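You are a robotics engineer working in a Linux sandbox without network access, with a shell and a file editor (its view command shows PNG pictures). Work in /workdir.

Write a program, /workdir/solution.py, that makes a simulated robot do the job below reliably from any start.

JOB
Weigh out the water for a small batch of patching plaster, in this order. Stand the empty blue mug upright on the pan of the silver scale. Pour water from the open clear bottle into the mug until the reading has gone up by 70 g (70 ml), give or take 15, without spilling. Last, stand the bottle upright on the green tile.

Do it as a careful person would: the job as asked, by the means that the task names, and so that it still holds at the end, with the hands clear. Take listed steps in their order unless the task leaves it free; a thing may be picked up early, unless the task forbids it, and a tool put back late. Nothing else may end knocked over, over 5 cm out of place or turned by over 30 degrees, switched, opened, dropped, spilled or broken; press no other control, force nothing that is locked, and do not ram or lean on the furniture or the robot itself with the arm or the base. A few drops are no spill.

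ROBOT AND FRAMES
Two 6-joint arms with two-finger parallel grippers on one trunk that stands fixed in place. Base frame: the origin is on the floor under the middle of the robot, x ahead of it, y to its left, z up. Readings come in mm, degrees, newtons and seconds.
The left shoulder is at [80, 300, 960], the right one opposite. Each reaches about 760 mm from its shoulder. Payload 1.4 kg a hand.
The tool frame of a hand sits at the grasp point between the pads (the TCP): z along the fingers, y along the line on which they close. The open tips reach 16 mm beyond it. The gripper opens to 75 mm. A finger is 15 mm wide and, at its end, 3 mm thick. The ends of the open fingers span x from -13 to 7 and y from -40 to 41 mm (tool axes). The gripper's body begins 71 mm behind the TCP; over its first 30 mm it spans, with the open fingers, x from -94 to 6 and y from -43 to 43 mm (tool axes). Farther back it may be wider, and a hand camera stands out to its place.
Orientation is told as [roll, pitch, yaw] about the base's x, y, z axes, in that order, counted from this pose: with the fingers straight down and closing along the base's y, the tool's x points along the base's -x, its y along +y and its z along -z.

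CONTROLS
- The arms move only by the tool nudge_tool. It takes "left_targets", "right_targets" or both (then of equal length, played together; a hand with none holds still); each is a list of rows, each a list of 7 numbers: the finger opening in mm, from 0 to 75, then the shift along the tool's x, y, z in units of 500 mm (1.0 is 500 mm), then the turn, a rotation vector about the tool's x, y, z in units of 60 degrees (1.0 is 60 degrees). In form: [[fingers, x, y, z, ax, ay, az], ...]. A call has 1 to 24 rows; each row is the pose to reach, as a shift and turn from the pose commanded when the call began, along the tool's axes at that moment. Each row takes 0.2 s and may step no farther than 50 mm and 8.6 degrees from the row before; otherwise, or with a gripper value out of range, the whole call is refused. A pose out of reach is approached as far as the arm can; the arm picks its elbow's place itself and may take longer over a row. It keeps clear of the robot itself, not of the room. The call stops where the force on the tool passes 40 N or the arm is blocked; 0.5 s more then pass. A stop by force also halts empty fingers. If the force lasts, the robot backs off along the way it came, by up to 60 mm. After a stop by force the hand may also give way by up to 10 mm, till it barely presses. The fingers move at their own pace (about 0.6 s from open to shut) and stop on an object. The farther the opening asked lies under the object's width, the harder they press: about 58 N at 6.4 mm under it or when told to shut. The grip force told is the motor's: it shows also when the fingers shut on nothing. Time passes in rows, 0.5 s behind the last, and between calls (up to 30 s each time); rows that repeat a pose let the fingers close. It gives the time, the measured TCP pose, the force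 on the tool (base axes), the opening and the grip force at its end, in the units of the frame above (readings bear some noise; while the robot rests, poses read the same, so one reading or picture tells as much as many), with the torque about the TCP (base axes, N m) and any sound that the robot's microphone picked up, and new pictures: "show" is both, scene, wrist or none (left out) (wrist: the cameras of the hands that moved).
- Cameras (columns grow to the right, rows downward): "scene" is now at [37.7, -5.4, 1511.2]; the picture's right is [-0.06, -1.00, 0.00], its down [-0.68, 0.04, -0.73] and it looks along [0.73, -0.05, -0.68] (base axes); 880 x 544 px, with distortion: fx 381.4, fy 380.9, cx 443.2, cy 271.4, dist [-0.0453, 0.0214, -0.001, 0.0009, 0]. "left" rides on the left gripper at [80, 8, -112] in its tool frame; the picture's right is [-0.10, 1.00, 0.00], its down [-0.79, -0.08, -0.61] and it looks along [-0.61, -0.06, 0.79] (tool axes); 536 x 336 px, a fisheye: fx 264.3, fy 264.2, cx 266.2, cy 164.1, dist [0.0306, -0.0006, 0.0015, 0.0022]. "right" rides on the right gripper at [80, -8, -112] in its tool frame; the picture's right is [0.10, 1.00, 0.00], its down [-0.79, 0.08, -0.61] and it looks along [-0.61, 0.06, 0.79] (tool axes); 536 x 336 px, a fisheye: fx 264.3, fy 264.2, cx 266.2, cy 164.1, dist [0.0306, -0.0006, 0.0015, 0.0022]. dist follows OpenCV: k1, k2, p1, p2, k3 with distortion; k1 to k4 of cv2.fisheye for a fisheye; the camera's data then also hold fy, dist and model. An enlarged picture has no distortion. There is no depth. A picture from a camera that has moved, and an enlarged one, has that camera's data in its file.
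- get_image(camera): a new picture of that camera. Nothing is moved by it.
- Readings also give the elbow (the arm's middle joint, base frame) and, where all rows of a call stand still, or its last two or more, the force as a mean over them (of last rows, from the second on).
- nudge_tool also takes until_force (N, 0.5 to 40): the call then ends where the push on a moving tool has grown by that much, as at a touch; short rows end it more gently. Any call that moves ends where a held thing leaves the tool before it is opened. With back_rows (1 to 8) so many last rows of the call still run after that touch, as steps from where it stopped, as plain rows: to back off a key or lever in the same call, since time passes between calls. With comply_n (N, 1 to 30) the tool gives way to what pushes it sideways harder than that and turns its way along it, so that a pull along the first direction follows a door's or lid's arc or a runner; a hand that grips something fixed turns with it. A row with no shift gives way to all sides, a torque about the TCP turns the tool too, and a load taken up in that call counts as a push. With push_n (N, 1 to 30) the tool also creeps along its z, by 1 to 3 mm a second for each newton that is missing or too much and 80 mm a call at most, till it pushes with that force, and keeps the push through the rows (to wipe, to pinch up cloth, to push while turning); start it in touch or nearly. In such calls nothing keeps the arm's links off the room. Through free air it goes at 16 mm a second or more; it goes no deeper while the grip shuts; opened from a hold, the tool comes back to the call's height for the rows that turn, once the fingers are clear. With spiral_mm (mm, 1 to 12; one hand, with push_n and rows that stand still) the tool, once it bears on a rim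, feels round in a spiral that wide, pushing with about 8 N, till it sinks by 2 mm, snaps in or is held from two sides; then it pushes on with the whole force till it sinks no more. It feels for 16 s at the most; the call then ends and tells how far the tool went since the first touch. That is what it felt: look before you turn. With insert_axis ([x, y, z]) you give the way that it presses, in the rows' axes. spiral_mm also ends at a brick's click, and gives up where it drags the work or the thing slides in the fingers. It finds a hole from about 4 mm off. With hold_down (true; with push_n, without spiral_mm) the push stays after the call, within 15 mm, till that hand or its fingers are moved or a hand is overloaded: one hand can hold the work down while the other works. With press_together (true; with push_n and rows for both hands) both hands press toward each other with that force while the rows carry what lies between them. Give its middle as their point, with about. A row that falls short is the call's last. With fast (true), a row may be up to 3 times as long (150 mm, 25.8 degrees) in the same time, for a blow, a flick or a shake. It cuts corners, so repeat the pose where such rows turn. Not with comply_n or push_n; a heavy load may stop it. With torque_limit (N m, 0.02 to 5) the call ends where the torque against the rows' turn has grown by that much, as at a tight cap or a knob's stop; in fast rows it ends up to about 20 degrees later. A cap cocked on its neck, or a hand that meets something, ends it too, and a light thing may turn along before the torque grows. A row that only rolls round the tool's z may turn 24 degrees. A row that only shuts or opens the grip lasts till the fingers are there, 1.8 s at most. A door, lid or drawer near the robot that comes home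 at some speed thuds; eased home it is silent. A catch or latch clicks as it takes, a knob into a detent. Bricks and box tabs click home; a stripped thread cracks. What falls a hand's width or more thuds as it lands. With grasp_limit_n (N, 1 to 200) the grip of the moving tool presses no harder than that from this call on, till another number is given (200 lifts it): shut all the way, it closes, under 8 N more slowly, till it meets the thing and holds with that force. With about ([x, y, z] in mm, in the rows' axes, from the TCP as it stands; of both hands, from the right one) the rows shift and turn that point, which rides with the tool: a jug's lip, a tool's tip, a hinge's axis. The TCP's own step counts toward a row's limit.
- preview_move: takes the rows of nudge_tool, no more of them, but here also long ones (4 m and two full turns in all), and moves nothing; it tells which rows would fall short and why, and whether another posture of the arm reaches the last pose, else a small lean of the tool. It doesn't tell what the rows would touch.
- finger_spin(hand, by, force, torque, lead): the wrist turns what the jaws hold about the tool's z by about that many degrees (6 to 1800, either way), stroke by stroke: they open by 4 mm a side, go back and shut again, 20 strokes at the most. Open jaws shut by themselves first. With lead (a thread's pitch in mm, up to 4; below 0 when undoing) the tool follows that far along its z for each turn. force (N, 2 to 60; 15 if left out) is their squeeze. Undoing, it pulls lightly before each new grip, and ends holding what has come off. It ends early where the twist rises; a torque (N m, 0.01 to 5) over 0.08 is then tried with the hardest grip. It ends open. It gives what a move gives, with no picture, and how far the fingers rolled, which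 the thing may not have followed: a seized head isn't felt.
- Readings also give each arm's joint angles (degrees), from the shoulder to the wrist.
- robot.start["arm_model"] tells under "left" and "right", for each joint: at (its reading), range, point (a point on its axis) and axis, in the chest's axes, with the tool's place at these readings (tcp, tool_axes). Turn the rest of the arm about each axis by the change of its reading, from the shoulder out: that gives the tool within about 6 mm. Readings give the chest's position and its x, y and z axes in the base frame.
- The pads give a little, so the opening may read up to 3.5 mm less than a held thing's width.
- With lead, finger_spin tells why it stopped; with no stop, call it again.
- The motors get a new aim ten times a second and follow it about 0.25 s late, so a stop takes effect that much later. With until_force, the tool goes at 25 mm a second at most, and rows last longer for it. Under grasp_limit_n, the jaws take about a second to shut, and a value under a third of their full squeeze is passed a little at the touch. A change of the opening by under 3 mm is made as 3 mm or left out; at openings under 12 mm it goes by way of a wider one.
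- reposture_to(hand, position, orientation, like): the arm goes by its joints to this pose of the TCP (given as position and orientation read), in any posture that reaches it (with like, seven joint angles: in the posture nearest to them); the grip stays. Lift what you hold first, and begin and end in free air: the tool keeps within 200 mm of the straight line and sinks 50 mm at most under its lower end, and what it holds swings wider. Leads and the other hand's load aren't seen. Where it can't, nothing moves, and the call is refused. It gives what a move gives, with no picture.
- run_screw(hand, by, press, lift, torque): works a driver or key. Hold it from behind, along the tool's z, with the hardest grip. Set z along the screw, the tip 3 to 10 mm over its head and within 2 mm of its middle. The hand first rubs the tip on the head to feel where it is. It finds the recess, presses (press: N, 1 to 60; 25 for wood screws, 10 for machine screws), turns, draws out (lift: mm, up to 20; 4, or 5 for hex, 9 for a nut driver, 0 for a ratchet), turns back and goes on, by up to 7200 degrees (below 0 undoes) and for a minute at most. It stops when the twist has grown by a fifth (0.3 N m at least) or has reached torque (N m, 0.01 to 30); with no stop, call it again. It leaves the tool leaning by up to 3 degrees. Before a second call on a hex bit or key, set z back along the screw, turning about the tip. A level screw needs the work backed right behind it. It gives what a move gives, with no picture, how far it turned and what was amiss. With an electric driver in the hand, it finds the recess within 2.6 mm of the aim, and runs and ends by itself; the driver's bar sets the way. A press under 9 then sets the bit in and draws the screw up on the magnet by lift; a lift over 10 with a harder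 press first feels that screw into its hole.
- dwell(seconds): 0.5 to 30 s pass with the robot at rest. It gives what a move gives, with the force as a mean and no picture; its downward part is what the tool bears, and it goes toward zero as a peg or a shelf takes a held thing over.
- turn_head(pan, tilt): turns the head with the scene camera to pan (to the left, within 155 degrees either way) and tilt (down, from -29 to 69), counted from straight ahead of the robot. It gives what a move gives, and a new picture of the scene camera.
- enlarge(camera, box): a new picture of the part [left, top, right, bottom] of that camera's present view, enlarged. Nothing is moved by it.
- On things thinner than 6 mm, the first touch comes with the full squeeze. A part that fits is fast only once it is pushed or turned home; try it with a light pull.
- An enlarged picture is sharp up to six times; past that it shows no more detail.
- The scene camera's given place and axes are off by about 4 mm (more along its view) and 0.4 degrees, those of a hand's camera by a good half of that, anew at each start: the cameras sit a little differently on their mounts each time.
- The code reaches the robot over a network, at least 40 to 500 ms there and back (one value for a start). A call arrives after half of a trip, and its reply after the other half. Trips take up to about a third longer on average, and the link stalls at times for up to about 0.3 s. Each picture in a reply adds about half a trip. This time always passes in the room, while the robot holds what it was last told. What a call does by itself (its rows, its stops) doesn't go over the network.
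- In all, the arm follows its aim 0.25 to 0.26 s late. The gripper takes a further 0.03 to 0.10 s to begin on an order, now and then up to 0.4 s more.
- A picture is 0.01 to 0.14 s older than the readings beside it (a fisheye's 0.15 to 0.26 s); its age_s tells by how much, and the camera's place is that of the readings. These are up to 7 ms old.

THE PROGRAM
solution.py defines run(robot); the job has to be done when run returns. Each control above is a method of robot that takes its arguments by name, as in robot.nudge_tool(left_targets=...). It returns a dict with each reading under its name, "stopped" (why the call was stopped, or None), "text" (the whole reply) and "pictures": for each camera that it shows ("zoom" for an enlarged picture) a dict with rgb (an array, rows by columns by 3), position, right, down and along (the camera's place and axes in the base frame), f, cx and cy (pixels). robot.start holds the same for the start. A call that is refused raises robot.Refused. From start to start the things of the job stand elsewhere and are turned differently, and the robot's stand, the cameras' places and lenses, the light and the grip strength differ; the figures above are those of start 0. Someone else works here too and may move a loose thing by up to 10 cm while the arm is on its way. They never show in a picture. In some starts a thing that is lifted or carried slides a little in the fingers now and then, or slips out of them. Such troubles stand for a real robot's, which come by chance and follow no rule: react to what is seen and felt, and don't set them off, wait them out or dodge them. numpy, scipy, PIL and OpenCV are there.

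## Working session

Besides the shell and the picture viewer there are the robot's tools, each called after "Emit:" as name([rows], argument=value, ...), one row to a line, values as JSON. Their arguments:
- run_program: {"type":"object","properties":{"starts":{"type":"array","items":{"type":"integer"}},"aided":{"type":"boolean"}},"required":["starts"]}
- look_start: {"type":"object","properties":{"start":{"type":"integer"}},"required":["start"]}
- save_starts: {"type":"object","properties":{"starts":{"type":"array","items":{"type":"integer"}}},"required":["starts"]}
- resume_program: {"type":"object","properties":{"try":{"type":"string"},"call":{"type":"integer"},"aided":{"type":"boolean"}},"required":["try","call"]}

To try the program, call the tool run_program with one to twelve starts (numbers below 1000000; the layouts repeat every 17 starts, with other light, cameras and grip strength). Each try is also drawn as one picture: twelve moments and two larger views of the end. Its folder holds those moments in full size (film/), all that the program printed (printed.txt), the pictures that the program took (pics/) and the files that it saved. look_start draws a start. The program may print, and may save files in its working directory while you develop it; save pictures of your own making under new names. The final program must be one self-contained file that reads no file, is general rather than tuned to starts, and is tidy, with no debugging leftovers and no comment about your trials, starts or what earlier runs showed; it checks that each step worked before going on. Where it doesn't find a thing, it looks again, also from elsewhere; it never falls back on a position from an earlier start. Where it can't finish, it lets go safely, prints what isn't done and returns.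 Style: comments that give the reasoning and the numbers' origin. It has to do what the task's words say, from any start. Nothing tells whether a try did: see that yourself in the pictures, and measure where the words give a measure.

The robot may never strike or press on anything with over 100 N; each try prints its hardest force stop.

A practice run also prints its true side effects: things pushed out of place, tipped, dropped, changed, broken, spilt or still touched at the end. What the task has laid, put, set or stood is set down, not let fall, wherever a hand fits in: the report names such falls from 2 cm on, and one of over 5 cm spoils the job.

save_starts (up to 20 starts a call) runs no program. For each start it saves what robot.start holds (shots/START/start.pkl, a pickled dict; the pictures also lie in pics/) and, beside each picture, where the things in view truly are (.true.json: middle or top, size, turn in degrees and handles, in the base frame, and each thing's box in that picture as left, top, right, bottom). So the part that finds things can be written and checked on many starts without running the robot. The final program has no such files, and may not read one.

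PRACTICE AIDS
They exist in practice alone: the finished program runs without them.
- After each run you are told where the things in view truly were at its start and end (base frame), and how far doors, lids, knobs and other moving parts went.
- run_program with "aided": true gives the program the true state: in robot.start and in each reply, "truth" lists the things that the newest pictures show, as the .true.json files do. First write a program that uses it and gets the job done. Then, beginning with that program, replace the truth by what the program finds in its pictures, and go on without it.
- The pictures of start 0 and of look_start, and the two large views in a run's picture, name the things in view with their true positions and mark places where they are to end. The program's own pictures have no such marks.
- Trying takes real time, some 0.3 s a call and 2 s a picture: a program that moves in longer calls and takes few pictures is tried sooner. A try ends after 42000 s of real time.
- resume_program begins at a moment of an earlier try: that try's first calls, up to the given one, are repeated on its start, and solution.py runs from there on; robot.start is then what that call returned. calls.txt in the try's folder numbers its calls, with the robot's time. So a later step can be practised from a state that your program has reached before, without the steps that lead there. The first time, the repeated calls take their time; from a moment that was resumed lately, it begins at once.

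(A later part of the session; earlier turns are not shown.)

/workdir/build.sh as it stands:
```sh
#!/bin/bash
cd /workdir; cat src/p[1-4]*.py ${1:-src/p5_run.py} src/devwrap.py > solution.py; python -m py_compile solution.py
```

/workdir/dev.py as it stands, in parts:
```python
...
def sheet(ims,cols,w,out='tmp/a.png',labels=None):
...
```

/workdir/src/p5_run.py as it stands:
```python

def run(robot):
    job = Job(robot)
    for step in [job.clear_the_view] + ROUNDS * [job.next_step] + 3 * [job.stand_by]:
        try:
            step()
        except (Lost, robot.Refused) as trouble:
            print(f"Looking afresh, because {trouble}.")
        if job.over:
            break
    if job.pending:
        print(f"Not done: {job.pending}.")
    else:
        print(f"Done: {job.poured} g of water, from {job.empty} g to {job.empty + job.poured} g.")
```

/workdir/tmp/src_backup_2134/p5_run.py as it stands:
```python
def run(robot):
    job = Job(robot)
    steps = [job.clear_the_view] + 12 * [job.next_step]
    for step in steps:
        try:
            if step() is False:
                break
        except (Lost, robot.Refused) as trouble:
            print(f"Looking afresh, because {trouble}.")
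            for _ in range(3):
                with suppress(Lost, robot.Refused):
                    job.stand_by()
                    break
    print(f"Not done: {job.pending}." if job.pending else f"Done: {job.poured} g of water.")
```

Emit:
run_program(starts=[300,301,302,303,304,305,306,307,308,309,310,311])

```text
start 300: the program ran to its end; ended at 304 s after 334 calls; force stops 0; side effects: none; picture: runs/019_start300/film.png
truly, at the start (base frame, mm): mug middle [577.0, 213.0, 942.0], turned -21.0 degrees; tint scale pan top [667.0, 50.0, 913.0], turned -90.0 degrees; water bottle middle [718.0, -226.0, 991.0], turned 132.0 degrees; wall tile middle [513.0, -147.0, 899.0], turned 90.0 degrees; water bottle cap middle [629.0, -250.0, 901.0], turned -90.0 degrees; small mixing paddle middle [626.0, -400.0, 908.0], turned -90.0 degrees; tint scale tare button middle [563.0, -5.0, 914.0], slid to -0.0 (shut 0.0, open 2.0); tint scale middle [649.0, 50.0, 904.0], turned -90.0 degrees; right worktop cabinet top drawer middle [744.0, -520.0, 774.0], slid to 0.0 (shut 0.0, open 439.0); middle worktop cabinet drawer middle [744.0, 85.0, 774.0], slid to 0.0 (shut 0.0, open 439.0); proud black screw middle [820.0, -260.0, 948.0], slid to 0.0 (shut 0.0, open 21.0)
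truly, at the end (base frame, mm): mug middle [683.0, 38.0, 960.0], turned -3.0 degrees; tint scale pan top [667.0, 50.0, 913.0], turned -90.0 degrees; water bottle middle [514.0, -150.0, 999.0], turned 134.0 degrees; wall tile middle [513.0, -147.0, 899.0], turned 90.0 degrees; small mixing paddle middle [626.0, -400.0, 908.0], turned -90.0 degrees
truly, parts that move: tint scale tare button slides from 0 (shut) to 2 (open) mm: -0 at the start, -0 to -0 on the way, -0 at the end; right worktop cabinet top drawer slides from 0 (shut) to 439 (open) mm: 0 at the start, 0 to 0 on the way, 0 at the end; middle worktop cabinet drawer slides from 0 (shut) to 439 (open) mm: 0 at the start, 0 to 0 on the way, 0 at the end; proud black screw slides from 0 (shut) to 21 (open) mm: 0 at the start, 0 to 0 on the way, 0 at the end; proud brass screw slides from 0 (shut) to 21 (open) mm: 0 at the start, 0 to 0 on the way, 0 at the end; sunk screw slides from 0 (shut) to 21 (open) mm: 18.9 at the start, 18.9 to 18.9 on the way, 18.9 at the end; cordless drill direction switch slides from 0 (shut) to 14 (open) mm: 0 at the start, 0 to 0 on the way, 0 at the end; cordless drill pack release key slides from 0 (shut) to 3 (open) mm: -0 at the start, -0 to -0 on the way, -0 at the end
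Looking afresh, because the mug isn't where it was seen.
Looking afresh, because the left arm stopped: stopped in row 1 (left hand): the held thing left the tool; the commanded pose is now the measured one.
Looking afresh, because the left arm stopped: stopped in row 9 (left hand): the held thing left the tool; the commanded pose is now the measured one.
Looking afresh, because the left arm stopped: stopped in row 9 (left hand): the held thing left the tool; the commanded pose is now the measured one.
Done: 69 g of water, from 300 g to 369 g.

start 301: the program ran to its end; ended at 287 s after 336 calls; force stops 0; side effects: none; picture: runs/019_start301/film.png
truly, at the start (base frame, mm): mug middle [491.0, 394.0, 942.0], turned 137.0 degrees; tint scale pan top [538.0, 102.0, 913.0], turned -90.0 degrees; water bottle middle [563.0, -40.0, 991.0], turned 162.0 degrees; wall tile middle [432.0, -169.0, 899.0], turned -90.0 degrees; small mixing paddle middle [497.0, -348.0, 908.0], turned -90.0 degrees; water bottle cap middle [500.0, -198.0, 901.0], turned -90.0 degrees; tint scale tare button middle [434.0, 47.0, 914.0], slid to -0.0 (shut 0.0, open 2.0); left worktop cabinet top drawer middle [643.0, 700.0, 773.0], slid to 0.0 (shut 0.0, open 439.0); right worktop cabinet top drawer middle [644.0, -520.0, 774.0], slid to 0.0 (shut 0.0, open 439.0); proud brass screw middle [720.0, -330.0, 948.0], slid to 0.0 (shut 0.0, open 21.0); proud black screw middle [720.0, -260.0, 948.0], slid to 0.0 (shut 0.0, open 21.0)
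truly, at the end (base frame, mm): mug middle [539.0, 118.0, 960.0], turned 101.0 degrees; tint scale pan top [538.0, 102.0, 913.0], turned -90.0 degrees; water bottle middle [433.0, -167.0, 999.0], turned 155.0 degrees; wall tile middle [432.0, -169.0, 899.0], turned -90.0 degrees; small mixing paddle middle [497.0, -348.0, 908.0], turned -90.0 degrees; water bottle cap middle [500.0, -198.0, 901.0], turned -90.0 degrees
truly, parts that move: tint scale tare button slides from 0 (shut) to 2 (open) mm: -0 at the start, -0 to -0 on the way, -0 at the end; left worktop cabinet top drawer slides from 0 (shut) to 439 (open) mm: 0 at the start, 0 to 0 on the way, 0 at the end; right worktop cabinet top drawer slides from 0 (shut) to 439 (open) mm: 0 at the start, 0 to 0 on the way, 0 at the end; proud brass screw slides from 0 (shut) to 21 (open) mm: 0 at the start, 0 to 0 on the way, 0 at the end; proud black screw slides from 0 (shut) to 21 (open) mm: 0 at the start, 0 to 0 on the way, 0 at the end; middle worktop cabinet drawer slides from 0 (shut) to 439 (open) mm: 0 at the start, 0 to 0 on the way, 0 at the end; moisture meter switch slides from 0 (shut) to 14 (open) mm: 0 at the start, 0 to 0 on the way, 0 at the end
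Looking afresh, because the left arm stopped: stopped in row 5 (left hand): the held thing left the tool; the commanded pose is now the measured one.
Looking afresh, because the mug isn't where it was seen.
Done: 72 g of water, from 300 g to 372 g.

start 302: the program ran to its end; ended at 179 s after 229 calls; force stops 0; side effects: none; picture: runs/019_start302/film.png
truly, at the start (base frame, mm): mug middle [567.0, 166.0, 942.0], turned 100.0 degrees; tint scale pan top [590.0, 0.0, 913.0], turned -90.0 degrees; water bottle middle [604.0, -210.0, 991.0], turned -14.0 degrees; wall tile middle [458.0, -199.0, 899.0], turned -19.0 degrees; water bottle cap middle [552.0, -300.0, 901.0], turned -90.0 degrees; small mixing paddle middle [549.0, -450.0, 908.0], turned -90.0 degrees; tint scale tare button middle [486.0, -55.0, 914.0], slid to -0.0 (shut 0.0, open 2.0); tint scale middle [572.0, 0.0, 904.0], turned -90.0 degrees; proud black screw middle [720.0, -310.0, 948.0], slid to 0.0 (shut 0.0, open 21.0); proud brass screw middle [720.0, -380.0, 948.0], slid to 0.0 (shut 0.0, open 21.0); middle worktop cabinet drawer middle [644.0, 35.0, 774.0], slid to 0.0 (shut 0.0, open 439.0); filled drywall patch middle [750.0, 270.0, 901.0], turned -86.0 degrees; right worktop cabinet top drawer middle [644.0, -570.0, 774.0], slid to 0.0 (shut 0.0, open 439.0)
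truly, at the end (base frame, mm): mug middle [591.0, 16.0, 960.0], turned 96.0 degrees; tint scale pan top [590.0, 0.0, 913.0], turned -90.0 degrees; water bottle middle [463.0, -197.0, 999.0], turned -8.0 degrees; wall tile middle [458.0, -199.0, 899.0], turned -20.0 degrees; small mixing paddle middle [549.0, -450.0, 908.0], turned -90.0 degrees; water bottle cap middle [552.0, -300.0, 901.0], turned -90.0 degrees
truly, parts that move: tint scale tare button slides from 0 (shut) to 2 (open) mm: -0 at the start, -0 to -0 on the way, -0 at the end; proud black screw slides from 0 (shut) to 21 (open) mm: 0 at the start, 0 to 0 on the way, 0 at the end; proud brass screw slides from 0 (shut) to 21 (open) mm: 0 at the start, 0 to 0 on the way, 0 at the end; middle worktop cabinet drawer slides from 0 (shut) to 439 (open) mm: 0 at the start, 0 to 0 on the way, 0 at the end; right worktop cabinet top drawer slides from 0 (shut) to 439 (open) mm: 0 at the start, 0 to 0 on the way, 0 at the end; cordless drill direction switch slides from 0 (shut) to 14 (open) mm: 0 at the start, 0 to 0 on the way, 0 at the end; heat gun switch slides from 0 (shut) to 14 (open) mm: 0 at the start, 0 to 0 on the way, 0 at the end
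Done: 71 g of water, from 300 g to 371 g.

start 303: the program ran to its end; ended at 189 s after 227 calls; force stops 0; side effects: none; picture: runs/019_start303/film.png
truly, at the start (base frame, mm): mug middle [476.0, 274.0, 942.0], turned -104.0 degrees; tint scale pan top [488.0, 6.0, 913.0], turned -90.0 degrees; water bottle middle [496.0, -135.0, 991.0], turned -99.0 degrees; wall tile middle [348.0, -215.0, 899.0], turned 102.0 degrees; small mixing paddle middle [447.0, -444.0, 908.0], turned -90.0 degrees; water bottle cap middle [450.0, -294.0, 901.0], turned -90.0 degrees; tint scale middle [470.0, 6.0, 904.0], turned -90.0 degrees; tint scale tare button middle [384.0, -49.0, 914.0], slid to -0.0 (shut 0.0, open 2.0); filled drywall patch middle [700.0, 320.0, 901.0], turned -86.0 degrees; cordless drill direction switch middle [634.0, -577.0, 927.0], slid to 0.0 (shut 0.0, open 14.0); middle worktop cabinet drawer middle [594.0, 85.0, 774.0], slid to 0.0 (shut 0.0, open 439.0); right worktop cabinet top drawer middle [594.0, -520.0, 774.0], slid to 0.0 (shut 0.0, open 439.0); sunk screw middle [670.0, -400.0, 929.0], slid to 18.9 (shut 0.0, open 21.0)
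truly, at the end (base frame, mm): mug middle [488.0, 5.0, 960.0], turned -129.0 degrees; tint scale pan top [488.0, 6.0, 913.0], turned -90.0 degrees; water bottle middle [350.0, -216.0, 999.0], turned -97.0 degrees; wall tile middle [348.0, -215.0, 899.0], turned 102.0 degrees; small mixing paddle middle [447.0, -444.0, 908.0], turned -90.0 degrees; water bottle cap middle [450.0, -294.0, 901.0], turned -90.0 degrees; cordless drill direction switch middle [634.0, -577.0, 927.0], slid to 0.0 (shut 0.0, open 14.0)
truly, parts that move: tint scale tare button slides from 0 (shut) to 2 (open) mm: -0 at the start, -0 to -0 on the way, -0 at the end; cordless drill direction switch slides from 0 (shut) to 14 (open) mm: 0 at the start, 0 to 0 on the way, 0 at the end; middle worktop cabinet drawer slides from 0 (shut) to 439 (open) mm: 0 at the start, 0 to 0 on the way, 0 at the end; right worktop cabinet top drawer slides from 0 (shut) to 439 (open) mm: 0 at the start, 0 to 0 on the way, 0 at the end; sunk screw slides from 0 (shut) to 21 (open) mm: 18.9 at the start, 18.9 to 18.9 on the way, 18.9 at the end; left worktop cabinet top drawer slides from 0 (shut) to 439 (open) mm: 0 at the start, 0 to 0 on the way, 0 at the end; proud black screw slides from 0 (shut) to 21 (open) mm: 0 at the start, 0 to 0 on the way, 0 at the end; moisture meter switch slides from 0 (shut) to 14 (open) mm: 0 at the start, 0 to 0 on the way, 0 at the end
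Done: 69 g of water, from 300 g to 369 g.

start 304: the program ran to its end; ended at 352 s after 261 calls; force stops 0; side effects: none; picture: runs/019_start304/film.png
truly, at the start (base frame, mm): mug middle [543.0, 261.0, 942.0], turned 58.0 degrees; tint scale pan top [667.0, 50.0, 913.0], turned -90.0 degrees; water bottle middle [711.0, -116.0, 991.0], turned -90.0 degrees; wall tile middle [551.0, -195.0, 899.0], turned 87.0 degrees; water bottle cap middle [629.0, -250.0, 901.0], turned -90.0 degrees; small mixing paddle middle [626.0, -400.0, 908.0], turned -90.0 degrees; tint scale tare button middle [563.0, -5.0, 914.0], slid to -0.0 (shut 0.0, open 2.0); tint scale middle [649.0, 50.0, 904.0], turned -90.0 degrees; right worktop cabinet top drawer middle [744.0, -520.0, 774.0], slid to 0.0 (shut 0.0, open 439.0); proud brass screw middle [820.0, -330.0, 948.0], slid to 0.0 (shut 0.0, open 21.0)
truly, at the end (base frame, mm): mug middle [678.0, 52.0, 960.0], turned 35.0 degrees; tint scale pan top [667.0, 50.0, 913.0], turned -90.0 degrees; water bottle middle [553.0, -191.0, 999.0], turned -100.0 degrees; wall tile middle [551.0, -195.0, 899.0], turned 87.0 degrees; small mixing paddle middle [626.0, -400.0, 908.0], turned -90.0 degrees
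truly, parts that move: tint scale tare button slides from 0 (shut) to 2 (open) mm: -0 at the start, -0 to -0 on the way, -0 at the end; right worktop cabinet top drawer slides from 0 (shut) to 439 (open) mm: 0 at the start, 0 to 0 on the way, 0 at the end; proud brass screw slides from 0 (shut) to 21 (open) mm: 0 at the start, 0 to 0 on the way, 0 at the end; middle worktop cabinet drawer slides from 0 (shut) to 439 (open) mm: 0 at the start, 0 to 0 on the way, 0 at the end; proud black screw slides from 0 (shut) to 21 (open) mm: 0 at the start, 0 to 0 on the way, 0 at the end
Looking afresh, because the bottle has slid in the fingers.
Done: 72 g of water, from 300 g to 372 g.

start 305: the program ran to its end; ended at 244 s after 204 calls; force stops 0; side effects: none; picture: runs/019_start305/film.png
truly, at the start (base frame, mm): mug middle [524.0, 227.0, 942.0], turned 90.0 degrees; tint scale pan top [593.0, 50.0, 913.0], turned -90.0 degrees; water bottle middle [572.0, -116.0, 991.0], turned 3.0 degrees; wall tile middle [420.0, -186.0, 899.0], turned 121.0 degrees; water bottle cap middle [555.0, -250.0, 901.0], turned -90.0 degrees; small mixing paddle middle [552.0, -400.0, 908.0], turned -90.0 degrees; tint scale tare button middle [489.0, -5.0, 914.0], slid to -0.0 (shut 0.0, open 2.0); tint scale middle [575.0, 50.0, 904.0], turned -90.0 degrees; right worktop cabinet top drawer middle [644.0, -520.0, 774.0], slid to 0.0 (shut 0.0, open 439.0); middle worktop cabinet drawer middle [644.0, 85.0, 774.0], slid to 0.0 (shut 0.0, open 439.0); proud brass screw middle [720.0, -330.0, 948.0], slid to 0.0 (shut 0.0, open 21.0); proud black screw middle [720.0, -260.0, 948.0], slid to 0.0 (shut 0.0, open 21.0); filled drywall patch middle [750.0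, 320.0, 901.0], turned -86.0 degrees
truly, at the end (base frame, mm): mug middle [601.0, 65.0, 960.0], turned 76.0 degrees; tint scale pan top [593.0, 50.0, 913.0], turned -90.0 degrees; water bottle middle [422.0, -183.0, 999.0], turned -1.0 degrees; wall tile middle [420.0, -186.0, 899.0], turned 121.0 degrees; small mixing paddle middle [552.0, -400.0, 908.0], turned -90.0 degrees; water bottle cap middle [555.0, -250.0, 901.0], turned -90.0 degrees; cordless drill direction switch middle [684.0, -577.0, 927.0], slid to 0.0 (shut 0.0, open 14.0)
truly, parts that move: tint scale tare button slides from 0 (shut) to 2 (open) mm: -0 at the start, -0 to -0 on the way, -0 at the end; right worktop cabinet top drawer slides from 0 (shut) to 439 (open) mm: 0 at the start, 0 to 0 on the way, 0 at the end; middle worktop cabinet drawer slides from 0 (shut) to 439 (open) mm: 0 at the start, 0 to 0 on the way, 0 at the end; proud brass screw slides from 0 (shut) to 21 (open) mm: 0 at the start, 0 to 0 on the way, 0 at the end; proud black screw slides from 0 (shut) to 21 (open) mm: 0 at the start, 0 to 0 on the way, 0 at the end; cordless drill direction switch slides from 0 (shut) to 14 (open) mm: 0 at the start, 0 to 0 on the way, 0 at the end
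Done: 66 g of water, from 300 g to 366 g.

start 306: the program ran to its end; ended at 318 s after 285 calls; force stops 0; side effects: none; picture: runs/019_start306/film.png
truly, at the start (base frame, mm): mug middle [505.0, 241.0, 942.0], turned -175.0 degrees; tint scale pan top [584.0, 50.0, 913.0], turned -90.0 degrees; water bottle middle [569.0, -119.0, 991.0], turned 155.0 degrees; wall tile middle [429.0, -209.0, 899.0], turned -12.0 degrees; water bottle cap middle [546.0, -250.0, 901.0], turned -90.0 degrees; small mixing paddle middle [543.0, -400.0, 908.0], turned -90.0 degrees; tint scale tare button middle [480.0, -5.0, 914.0], slid to -0.0 (shut 0.0, open 2.0); tint scale middle [566.0, 50.0, 904.0], turned -90.0 degrees; right worktop cabinet top drawer middle [644.0, -520.0, 774.0], slid to 0.0 (shut 0.0, open 439.0); middle worktop cabinet drawer middle [644.0, 85.0, 774.0], slid to 0.0 (shut 0.0, open 439.0); proud brass screw middle [720.0, -330.0, 948.0], slid to 0.0 (shut 0.0, open 21.0); proud black screw middle [720.0, -260.0, 948.0], slid to 0.0 (shut 0.0, open 21.0); filled drywall patch middle [750.0, 320.0, 901.0], turned -86.0 degrees
truly, at the end (base frame, mm): mug middle [577.0, 48.0, 960.0], turned 153.0 degrees; tint scale pan top [584.0, 50.0, 913.0], turned -90.0 degrees; water bottle middle [429.0, -207.0, 999.0], turned 142.0 degrees; wall tile middle [429.0, -209.0, 899.0], turned -12.0 degrees; small mixing paddle middle [543.0, -400.0, 908.0], turned -90.0 degrees; water bottle cap middle [546.0, -250.0, 901.0], turned -90.0 degrees
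truly, parts that move: tint scale tare button slides from 0 (shut) to 2 (open) mm: -0 at the start, -0 to -0 on the way, -0 at the end; right worktop cabinet top drawer slides from 0 (shut) to 439 (open) mm: 0 at the start, 0 to 0 on the way, 0 at the end; middle worktop cabinet drawer slides from 0 (shut) to 439 (open) mm: 0 at the start, 0 to 0 on the way, 0 at the end; proud brass screw slides from 0 (shut) to 21 (open) mm: 0 at the start, 0 to 0 on the way, 0 at the end; proud black screw slides from 0 (shut) to 21 (open) mm: 0 at the start, 0 to 0 on the way, 0 at the end; left worktop cabinet top drawer slides from 0 (shut) to 439 (open) mm: 0 at the start, 0 to 0 on the way, 0 at the end
Looking afresh, because the mug isn't where it was seen.
Looking afresh, because the bottle has slid in the fingers.
Done: 74 g of water, from 300 g to 374 g.

start 307: the program ran to its end; ended at 212 s after 240 calls; force stops 0; side effects: none; picture: runs/019_start307/film.png
truly, at the start (base frame, mm): mug middle [540.0, 207.0, 942.0], turned 155.0 degrees; tint scale pan top [638.0, 0.0, 913.0], turned -90.0 degrees; water bottle middle [675.0, -290.0, 991.0], turned 28.0 degrees; wall tile middle [499.0, -287.0, 899.0], turned -98.0 degrees; water bottle cap middle [600.0, -300.0, 901.0], turned -90.0 degrees; small mixing paddle middle [597.0, -450.0, 908.0], turned -90.0 degrees; tint scale tare button middle [534.0, -55.0, 914.0], slid to -0.0 (shut 0.0, open 2.0); tint scale middle [620.0, 0.0, 904.0], turned -90.0 degrees; proud black screw middle [820.0, -360.0, 948.0], slid to 0.0 (shut 0.0, open 21.0); proud brass screw middle [820.0, -430.0, 948.0], slid to 0.0 (shut 0.0, open 21.0)
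truly, at the end (base frame, mm): mug middle [627.0, 3.0, 960.0], turned 147.0 degrees; tint scale pan top [638.0, 0.0, 913.0], turned -90.0 degrees; water bottle middle [502.0, -287.0, 999.0], turned 28.0 degrees; wall tile middle [499.0, -287.0, 899.0], turned -98.0 degrees; small mixing paddle middle [597.0, -450.0, 908.0], turned -90.0 degrees
truly, parts that move: tint scale tare button slides from 0 (shut) to 2 (open) mm: -0 at the start, -0 to -0 on the way, -0 at the end; proud black screw slides from 0 (shut) to 21 (open) mm: 0 at the start, 0 to 0 on the way, 0 at the end; proud brass screw slides from 0 (shut) to 21 (open) mm: 0 at the start, 0 to 0 on the way, 0 at the end; middle worktop cabinet drawer slides from 0 (shut) to 439 (open) mm: 0 at the start, 0 to 0 on the way, 0 at the end; moisture meter switch slides from 0 (shut) to 14 (open) mm: 0 at the start, 0 to 0 on the way, 0 at the end; sunk screw slides from 0 (shut) to 21 (open) mm: 18.9 at the start, 18.9 to 18.9 on the way, 18.9 at the end; right worktop cabinet top drawer slides from 0 (shut) to 439 (open) mm: 0 at the start, 0 to 0 on the way, 0 at the end; cordless drill direction switch slides from 0 (shut) to 14 (open) mm: 0 at the start, 0 to 0 on the way, 0 at the end
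Looking afresh, because the mug isn't where it was seen.
Done: 69 g of water, from 300 g to 369 g.

start 308: the program ran to its end; ended at 173 s after 209 calls; force stops 0; side effects: none; picture: runs/019_start308/film.png
truly, at the start (base frame, mm): mug middle [533.0, 178.0, 942.0], turned 24.0 degrees; tint scale pan top [638.0, -85.0, 913.0], turned -90.0 degrees; water bottle middle [688.0, -240.0, 991.0], turned 3.0 degrees; wall tile middle [579.0, -264.0, 899.0], turned -83.0 degrees; tint scale tare button middle [534.0, -140.0, 914.0], slid to -0.0 (shut 0.0, open 2.0); water bottle cap middle [600.0, -385.0, 901.0], turned -90.0 degrees; tint scale middle [620.0, -85.0, 904.0], turned -90.0 degrees; small mixing paddle middle [597.0, -535.0, 908.0], turned -90.0 degrees; middle worktop cabinet drawer middle [744.0, -115.0, 774.0], slid to 0.0 (shut 0.0, open 439.0); left worktop cabinet top drawer middle [743.0, 500.0, 773.0], slid to 0.0 (shut 0.0, open 439.0)
truly, at the end (base frame, mm): mug middle [654.0, -86.0, 960.0], turned 8.0 degrees; tint scale pan top [638.0, -85.0, 913.0], turned -90.0 degrees; water bottle middle [583.0, -265.0, 999.0], turned 1.0 degrees; wall tile middle [579.0, -264.0, 899.0], turned -83.0 degrees; small mixing paddle middle [597.0, -535.0, 908.0], turned -90.0 degrees; water bottle cap middle [600.0, -385.0, 901.0], turned -90.0 degrees
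truly, parts that move: tint scale tare button slides from 0 (shut) to 2 (open) mm: -0 at the start, -0 to -0 on the way, -0 at the end; middle worktop cabinet drawer slides from 0 (shut) to 439 (open) mm: 0 at the start, 0 to 0 on the way, 0 at the end; left worktop cabinet top drawer slides from 0 (shut) to 439 (open) mm: 0 at the start, 0 to 0 on the way, 0 at the end; moisture meter switch slides from 0 (shut) to 14 (open) mm: 0 at the start, 0 to 0 on the way, 0 at the end; proud black screw slides from 0 (shut) to 21 (open) mm: 0 at the start, 0 to 0 on the way, 0 at the end; proud brass screw slides from 0 (shut) to 21 (open) mm: 0 at the start, 0 to 0 on the way, 0 at the end
Done: 70 g of water, from 300 g to 370 g.

start 309: the program ran to its end; ended at 224 s after 222 calls; force stops 0; side effects: none; picture: runs/019_start309/film.png
truly, at the start (base frame, mm): mug middle [403.0, 272.0, 942.0], turned 115.0 degrees; tint scale pan top [538.0, 47.0, 913.0], turned -90.0 degrees; water bottle middle [529.0, -112.0, 991.0], turned 70.0 degrees; wall tile middle [408.0, -150.0, 899.0], turned 68.0 degrees; water bottle cap middle [500.0, -253.0, 901.0], turned -90.0 degrees; small mixing paddle middle [497.0, -403.0, 908.0], turned -90.0 degrees; tint scale tare button middle [434.0, -8.0, 914.0], slid to -0.0 (shut 0.0, open 2.0); tint scale middle [520.0, 47.0, 904.0], turned -90.0 degrees; proud black screw middle [720.0, -310.0, 948.0], slid to 0.0 (shut 0.0, open 21.0); proud brass screw middle [720.0, -380.0, 948.0], slid to 0.0 (shut 0.0, open 21.0); sunk screw middle [720.0, -450.0, 929.0], slid to 18.9 (shut 0.0, open 21.0); right worktop cabinet top drawer middle [644.0, -570.0, 774.0], slid to 0.0 (shut 0.0, open 439.0)
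truly, at the end (base frame, mm): mug middle [536.0, 58.0, 960.0], turned 99.0 degrees; tint scale pan top [538.0, 47.0, 913.0], turned -90.0 degrees; water bottle middle [403.0, -151.0, 999.0], turned 76.0 degrees; wall tile middle [408.0, -150.0, 899.0], turned 68.0 degrees; small mixing paddle middle [497.0, -403.0, 908.0], turned -90.0 degrees; water bottle cap middle [500.0, -253.0, 901.0], turned -90.0 degrees
truly, parts that move: tint scale tare button slides from 0 (shut) to 2 (open) mm: -0 at the start, -0 to -0 on the way, -0 at the end; proud black screw slides from 0 (shut) to 21 (open) mm: 0 at the start, 0 to 0 on the way, 0 at the end; proud brass screw slides from 0 (shut) to 21 (open) mm: 0 at the start, 0 to 0 on the way, 0 at the end; sunk screw slides from 0 (shut) to 21 (open) mm: 18.9 at the start, 18.9 to 18.9 on the way, 18.9 at the end; right worktop cabinet top drawer slides from 0 (shut) to 439 (open) mm: 0 at the start, 0 to 0 on the way, 0 at the end; middle worktop cabinet drawer slides from 0 (shut) to 439 (open) mm: 0 at the start, 0 to 0 on the way, 0 at the end; moisture meter switch slides from 0 (shut) to 14 (open) mm: 0 at the start, 0 to 0 on the way, 0 at the end
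Done: 70 g of water, from 300 g to 370 g.

start 310: the program ran to its end; ended at 213 s after 234 calls; force stops 0; side effects: none; picture: runs/019_start310/film.png
truly, at the start (base frame, mm): mug middle [556.0, 229.0, 942.0], turned 87.0 degrees; tint scale pan top [638.0, 14.0, 913.0], turned -90.0 degrees; water bottle middle [699.0, -151.0, 991.0], turned 20.0 degrees; wall tile middle [520.0, -176.0, 899.0], turned -90.0 degrees; water bottle cap middle [600.0, -286.0, 901.0], turned -90.0 degrees; small mixing paddle middle [597.0, -436.0, 908.0], turned -90.0 degrees; tint scale tare button middle [534.0, -41.0, 914.0], slid to -0.0 (shut 0.0, open 2.0); tint scale middle [620.0, 14.0, 904.0], turned -90.0 degrees; right worktop cabinet top drawer middle [744.0, -520.0, 774.0], slid to 0.0 (shut 0.0, open 439.0); middle worktop cabinet drawer middle [744.0, 85.0, 774.0], slid to 0.0 (shut 0.0, open 439.0); proud brass screw middle [820.0, -330.0, 948.0], slid to 0.0 (shut 0.0, open 21.0); proud black screw middle [820.0, -260.0, 948.0], slid to 0.0 (shut 0.0, open 21.0)
truly, at the end (base frame, mm): mug middle [642.0, 30.0, 960.0], turned 72.0 degrees; tint scale pan top [638.0, 14.0, 913.0], turned -90.0 degrees; water bottle middle [520.0, -174.0, 999.0], turned 27.0 degrees; wall tile middle [520.0, -176.0, 899.0], turned -90.0 degrees; small mixing paddle middle [597.0, -436.0, 908.0], turned -90.0 degrees
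truly, parts that move: tint scale tare button slides from 0 (shut) to 2 (open) mm: -0 at the start, -0 to -0 on the way, -0 at the end; right worktop cabinet top drawer slides from 0 (shut) to 439 (open) mm: 0 at the start, 0 to 0 on the way, 0 at the end; middle worktop cabinet drawer slides from 0 (shut) to 439 (open) mm: 0 at the start, 0 to 0 on the way, 0 at the end; proud brass screw slides from 0 (shut) to 21 (open) mm: 0 at the start, 0 to 0 on the way, 0 at the end; proud black screw slides from 0 (shut) to 21 (open) mm: 0 at the start, 0 to 0 on the way, 0 at the end; moisture meter switch slides from 0 (shut) to 14 (open) mm: 0 at the start, 0 to 0 on the way, 0 at the end; heat gun switch slides from 0 (shut) to 14 (open) mm: 0 at the start, 0 to 0 on the way, 0 at the end
Done: 70 g of water, from 300 g to 370 g.

start 311: the program ran to its end; ended at 201 s after 239 calls; force stops 0; side effects: none; picture: runs/019_start311/film.png
truly, at the start (base frame, mm): mug middle [552.0, 299.0, 942.0], turned 65.0 degrees; tint scale pan top [573.0, 0.0, 913.0], turned -90.0 degrees; water bottle middle [579.0, -221.0, 991.0], turned 93.0 degrees; wall tile middle [423.0, -209.0, 899.0], turned -96.0 degrees; water bottle cap middle [535.0, -300.0, 901.0], turned -90.0 degrees; small mixing paddle middle [532.0, -450.0, 908.0], turned -90.0 degrees; tint scale tare button middle [469.0, -55.0, 914.0], slid to -0.0 (shut 0.0, open 2.0); tint scale middle [555.0, 0.0, 904.0], turned -90.0 degrees; proud black screw middle [720.0, -310.0, 948.0], slid to 0.0 (shut 0.0, open 21.0); proud brass screw middle [720.0, -380.0, 948.0], slid to 0.0 (shut 0.0, open 21.0); middle worktop cabinet drawer middle [644.0, 35.0, 774.0], slid to 0.0 (shut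 0.0, open 439.0); sunk screw middle [720.0, -450.0, 929.0], slid to 18.9 (shut 0.0, open 21.0); filled drywall patch middle [750.0, 270.0, 901.0], turned -86.0 degrees; right worktop cabinet top drawer middle [644.0, -570.0, 774.0], slid to 0.0 (shut 0.0, open 439.0)
truly, at the end (base frame, mm): mug middle [599.0, 18.0, 960.0], turned 34.0 degrees; tint scale pan top [573.0, 0.0, 913.0], turned -90.0 degrees; water bottle middle [428.0, -212.0, 999.0], turned 93.0 degrees; wall tile middle [423.0, -209.0, 899.0], turned -96.0 degrees; small mixing paddle middle [532.0, -450.0, 908.0], turned -90.0 degrees; water bottle cap middle [535.0, -300.0, 901.0], turned -90.0 degrees
truly, parts that move: tint scale tare button slides from 0 (shut) to 2 (open) mm: -0 at the start, -0 to -0 on the way, -0 at the end; proud black screw slides from 0 (shut) to 21 (open) mm: 0 at the start, 0 to 0 on the way, 0 at the end; proud brass screw slides from 0 (shut) to 21 (open) mm: 0 at the start, 0 to 0 on the way, 0 at the end; middle worktop cabinet drawer slides from 0 (shut) to 439 (open) mm: 0 at the start, 0 to 0 on the way, 0 at the end; sunk screw slides from 0 (shut) to 21 (open) mm: 18.9 at the start, 18.9 to 18.9 on the way, 18.9 at the end; right worktop cabinet top drawer slides from 0 (shut) to 439 (open) mm: 0 at the start, 0 to 0 on the way, 0 at the end; moisture meter switch slides from 0 (shut) to 14 (open) mm: 0 at the start, 0 to 0 on the way, 0 at the end; cordless drill direction switch slides from 0 (shut) to 14 (open) mm: 0 at the start, 0 to 0 on the way, 0 at the end
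Done: 72 g of water, from 300 g to 372 g.
```

```bash
cd /workdir; ls runs/019_start300/pics | tail -14 | tr '\n' ' '; cat > ends.py <<'E'
import sys,glob,cv2,numpy as np
from dev import sheet
ims=[];lab=[]
for r in sys.argv[1:]:
    z=sorted(glob.glob(r+'/pics/*.png'))
    for f in (z[-3],z[-4],z[-1]) if 0 else (z[-3],z[-1]):
        ims.append(cv2.imread(f)[...,::-1].copy());lab.append(r.split('start')[1])
sheet(ims,6,220,'tmp/a.png',lab)
E
rm -f tmp/a.png; python ends.py runs/019_*
```

```text
346_zoom.json 346_zoom.png 360_zoom.json 360_zoom.png 361_zoom.json 361_zoom.png 362_zoom.json 362_zoom.png 364_zoom.json 364_zoom.png 365_zoom.json 365_zoom.png 366_zoom.json 366_zoom.png 
```

View /workdir/tmp/a.png

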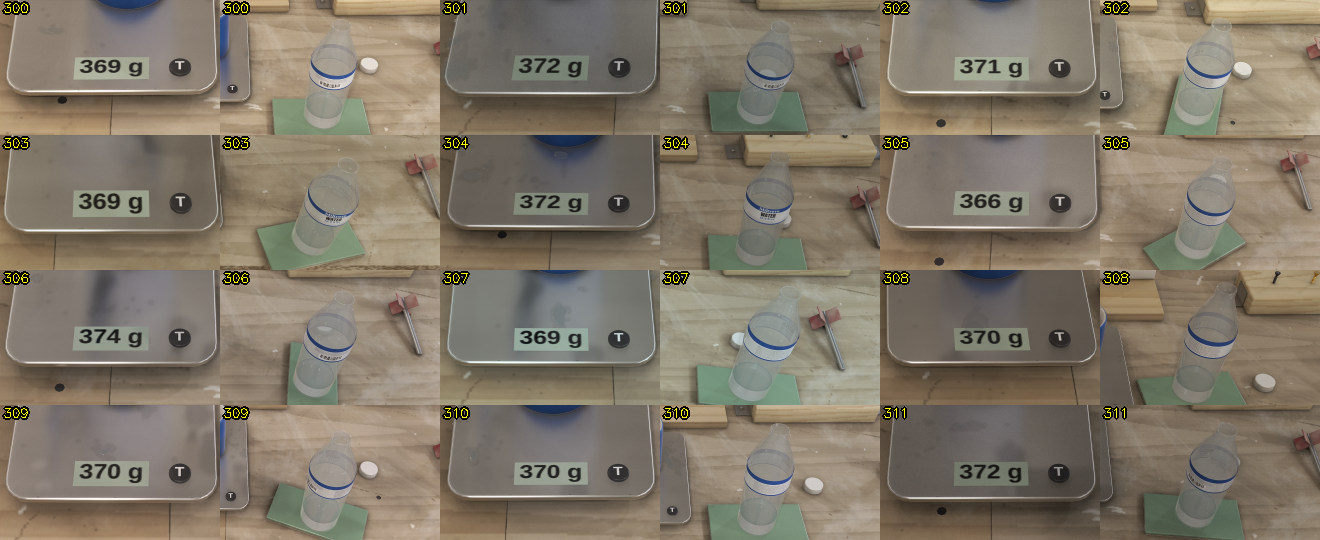

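View /workdir/runs/019_start300/film.png

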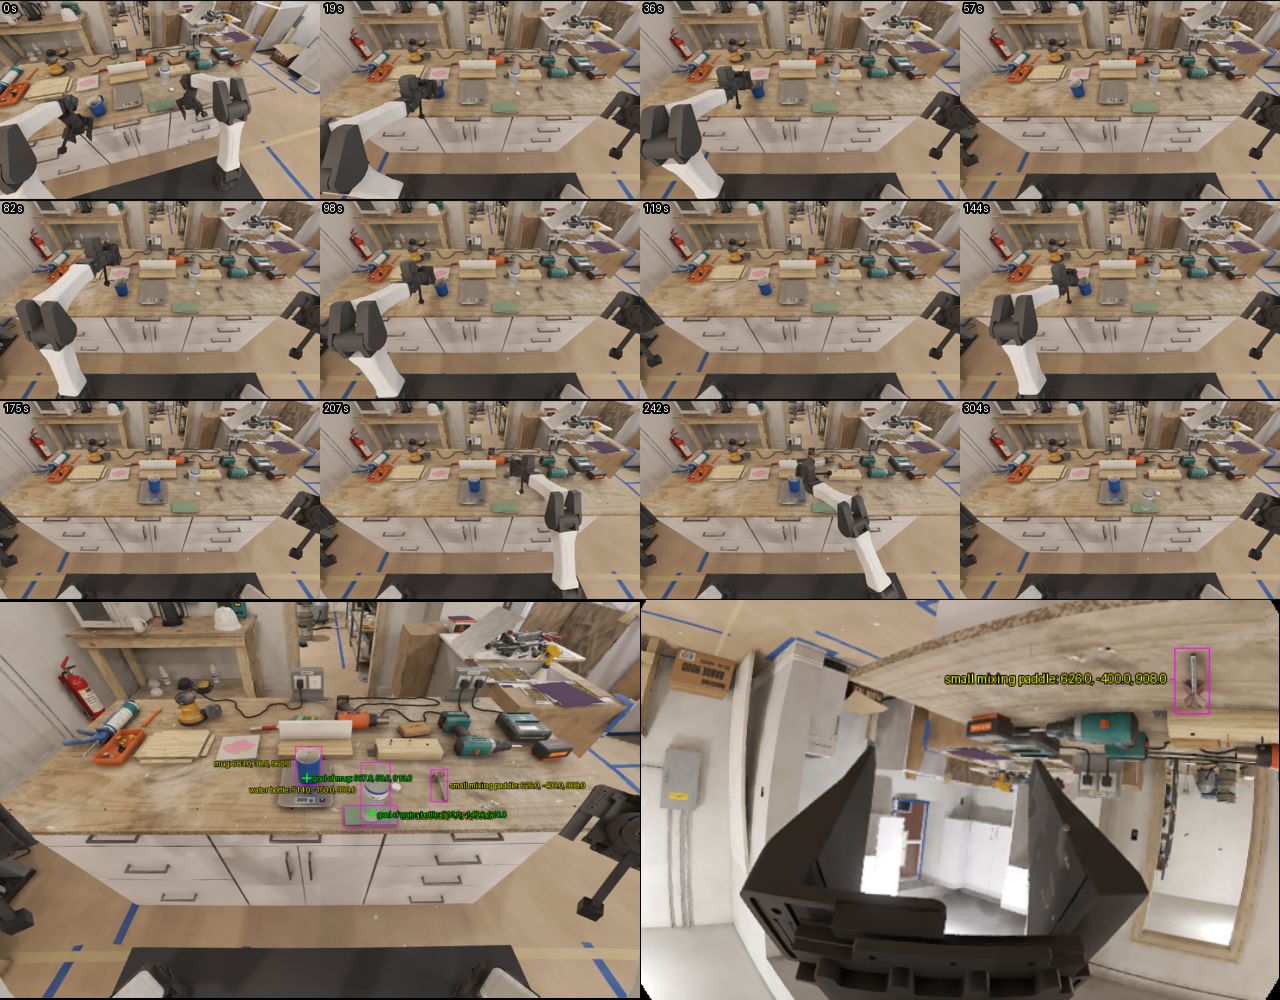

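```bash
cd /workdir && ./build.sh && echo ok
```

```text
ok
```

Emit:
run_program(starts=[300,301], aided=true)

```text
start 300: the program ran to its end; ended at 207 s after 315 calls; force stops 0; side effects: mug blue tipped; picture: runs/020_start300/film.png
truly, at the start (base frame, mm): mug middle [577.0, 213.0, 942.0], turned -21.0 degrees; tint scale pan top [667.0, 50.0, 913.0], turned -90.0 degrees; water bottle middle [718.0, -226.0, 991.0], turned 132.0 degrees; wall tile middle [513.0, -147.0, 899.0], turned 90.0 degrees; water bottle cap middle [629.0, -250.0, 901.0], turned -90.0 degrees; small mixing paddle middle [626.0, -400.0, 908.0], turned -90.0 degrees; tint scale tare button middle [563.0, -5.0, 914.0], slid to -0.0 (shut 0.0, open 2.0); tint scale middle [649.0, 50.0, 904.0], turned -90.0 degrees; right worktop cabinet top drawer middle [744.0, -520.0, 774.0], slid to 0.0 (shut 0.0, open 439.0); middle worktop cabinet drawer middle [744.0, 85.0, 774.0], slid to 0.0 (shut 0.0, open 439.0); proud black screw middle [820.0, -260.0, 948.0], slid to 0.0 (shut 0.0, open 21.0)
truly, at the end (base frame, mm): mug middle [645.0, 278.0, 926.0], turned -53.0 degrees; tint scale pan top [667.0, 50.0, 913.0], turned -90.0 degrees; water bottle middle [718.0, -226.0, 991.0], turned 132.0 degrees; wall tile middle [513.0, -147.0, 899.0], turned 90.0 degrees; small mixing paddle middle [626.0, -400.0, 908.0], turned -90.0 degrees
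truly, parts that move: tint scale tare button slides from 0 (shut) to 2 (open) mm: -0 at the start, -0 to -0 on the way, -0 at the end; right worktop cabinet top drawer slides from 0 (shut) to 439 (open) mm: 0 at the start, 0 to 0 on the way, 0 at the end; middle worktop cabinet drawer slides from 0 (shut) to 439 (open) mm: 0 at the start, 0 to 0 on the way, 0 at the end; proud black screw slides from 0 (shut) to 21 (open) mm: 0 at the start, 0 to 0 on the way, 0 at the end
Looking afresh, because the left arm stopped: stopped in row 5 (left hand): the held thing left the tool; the commanded pose is now the measured one.
Looking afresh, because the mug isn't to be seen standing on the worktop.
Looking afresh, because the mug isn't to be seen standing on the worktop.
Looking afresh, because the mug isn't to be seen standing on the worktop.
Looking afresh, because the mug isn't to be seen standing on the worktop.
Looking afresh, because the mug isn't to be seen standing on the worktop.
Looking afresh, because the mug isn't to be seen standing on the worktop.
Looking afresh, because the mug isn't to be seen standing on the worktop.
Looking afresh, because the mug isn't to be seen standing on the worktop.
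Looking afresh, because the mug isn't to be seen standing on the worktop.
Looking afresh, because the mug isn't to be seen standing on the worktop.
Looking afresh, because the mug isn't to be seen standing on the worktop.
Looking afresh, because the mug isn't to be seen standing on the worktop.
Looking afresh, because the mug isn't to be seen standing on the worktop.
Not done: the mug isn't on the scale.

start 301: the program ran to its end; ended at 262 s after 271 calls; force stops 0; side effects: none; picture: runs/020_start301/film.png
truly, at the start (base frame, mm): mug middle [491.0, 394.0, 942.0], turned 137.0 degrees; tint scale pan top [538.0, 102.0, 913.0], turned -90.0 degrees; water bottle middle [563.0, -40.0, 991.0], turned 162.0 degrees; wall tile middle [432.0, -169.0, 899.0], turned -90.0 degrees; small mixing paddle middle [497.0, -348.0, 908.0], turned -90.0 degrees; water bottle cap middle [500.0, -198.0, 901.0], turned -90.0 degrees; tint scale tare button middle [434.0, 47.0, 914.0], slid to -0.0 (shut 0.0, open 2.0); left worktop cabinet top drawer middle [643.0, 700.0, 773.0], slid to 0.0 (shut 0.0, open 439.0); right worktop cabinet top drawer middle [644.0, -520.0, 774.0], slid to 0.0 (shut 0.0, open 439.0); proud brass screw middle [720.0, -330.0, 948.0], slid to 0.0 (shut 0.0, open 21.0); proud black screw middle [720.0, -260.0, 948.0], slid to 0.0 (shut 0.0, open 21.0)
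truly, at the end (base frame, mm): mug middle [545.0, 125.0, 960.0], turned 90.0 degrees; tint scale pan top [538.0, 102.0, 913.0], turned -90.0 degrees; water bottle middle [433.0, -168.0, 999.0], turned 152.0 degrees; wall tile middle [432.0, -169.0, 899.0], turned -90.0 degrees; small mixing paddle middle [497.0, -348.0, 908.0], turned -90.0 degrees; water bottle cap middle [500.0, -198.0, 901.0], turned -90.0 degrees
truly, parts that move: tint scale tare button slides from 0 (shut) to 2 (open) mm: -0 at the start, -0 to -0 on the way, -0 at the end; left worktop cabinet top drawer slides from 0 (shut) to 439 (open) mm: 0 at the start, 0 to 0 on the way, 0 at the end; right worktop cabinet top drawer slides from 0 (shut) to 439 (open) mm: 0 at the start, 0 to 0 on the way, 0 at the end; proud brass screw slides from 0 (shut) to 21 (open) mm: 0 at the start, 0 to 0 on the way, 0 at the end; proud black screw slides from 0 (shut) to 21 (open) mm: 0 at the start, 0 to 0 on the way, 0 at the end; middle worktop cabinet drawer slides from 0 (shut) to 439 (open) mm: 0 at the start, 0 to 0 on the way, 0 at the end; moisture meter switch slides from 0 (shut) to 14 (open) mm: 0 at the start, 0 to 0 on the way, 0 at the end
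Looking afresh, because the mug has slid in the fingers.
Looking afresh, because the mug isn't where it was seen.
Done: 69 g of water, from 300 g to 369 g.
```

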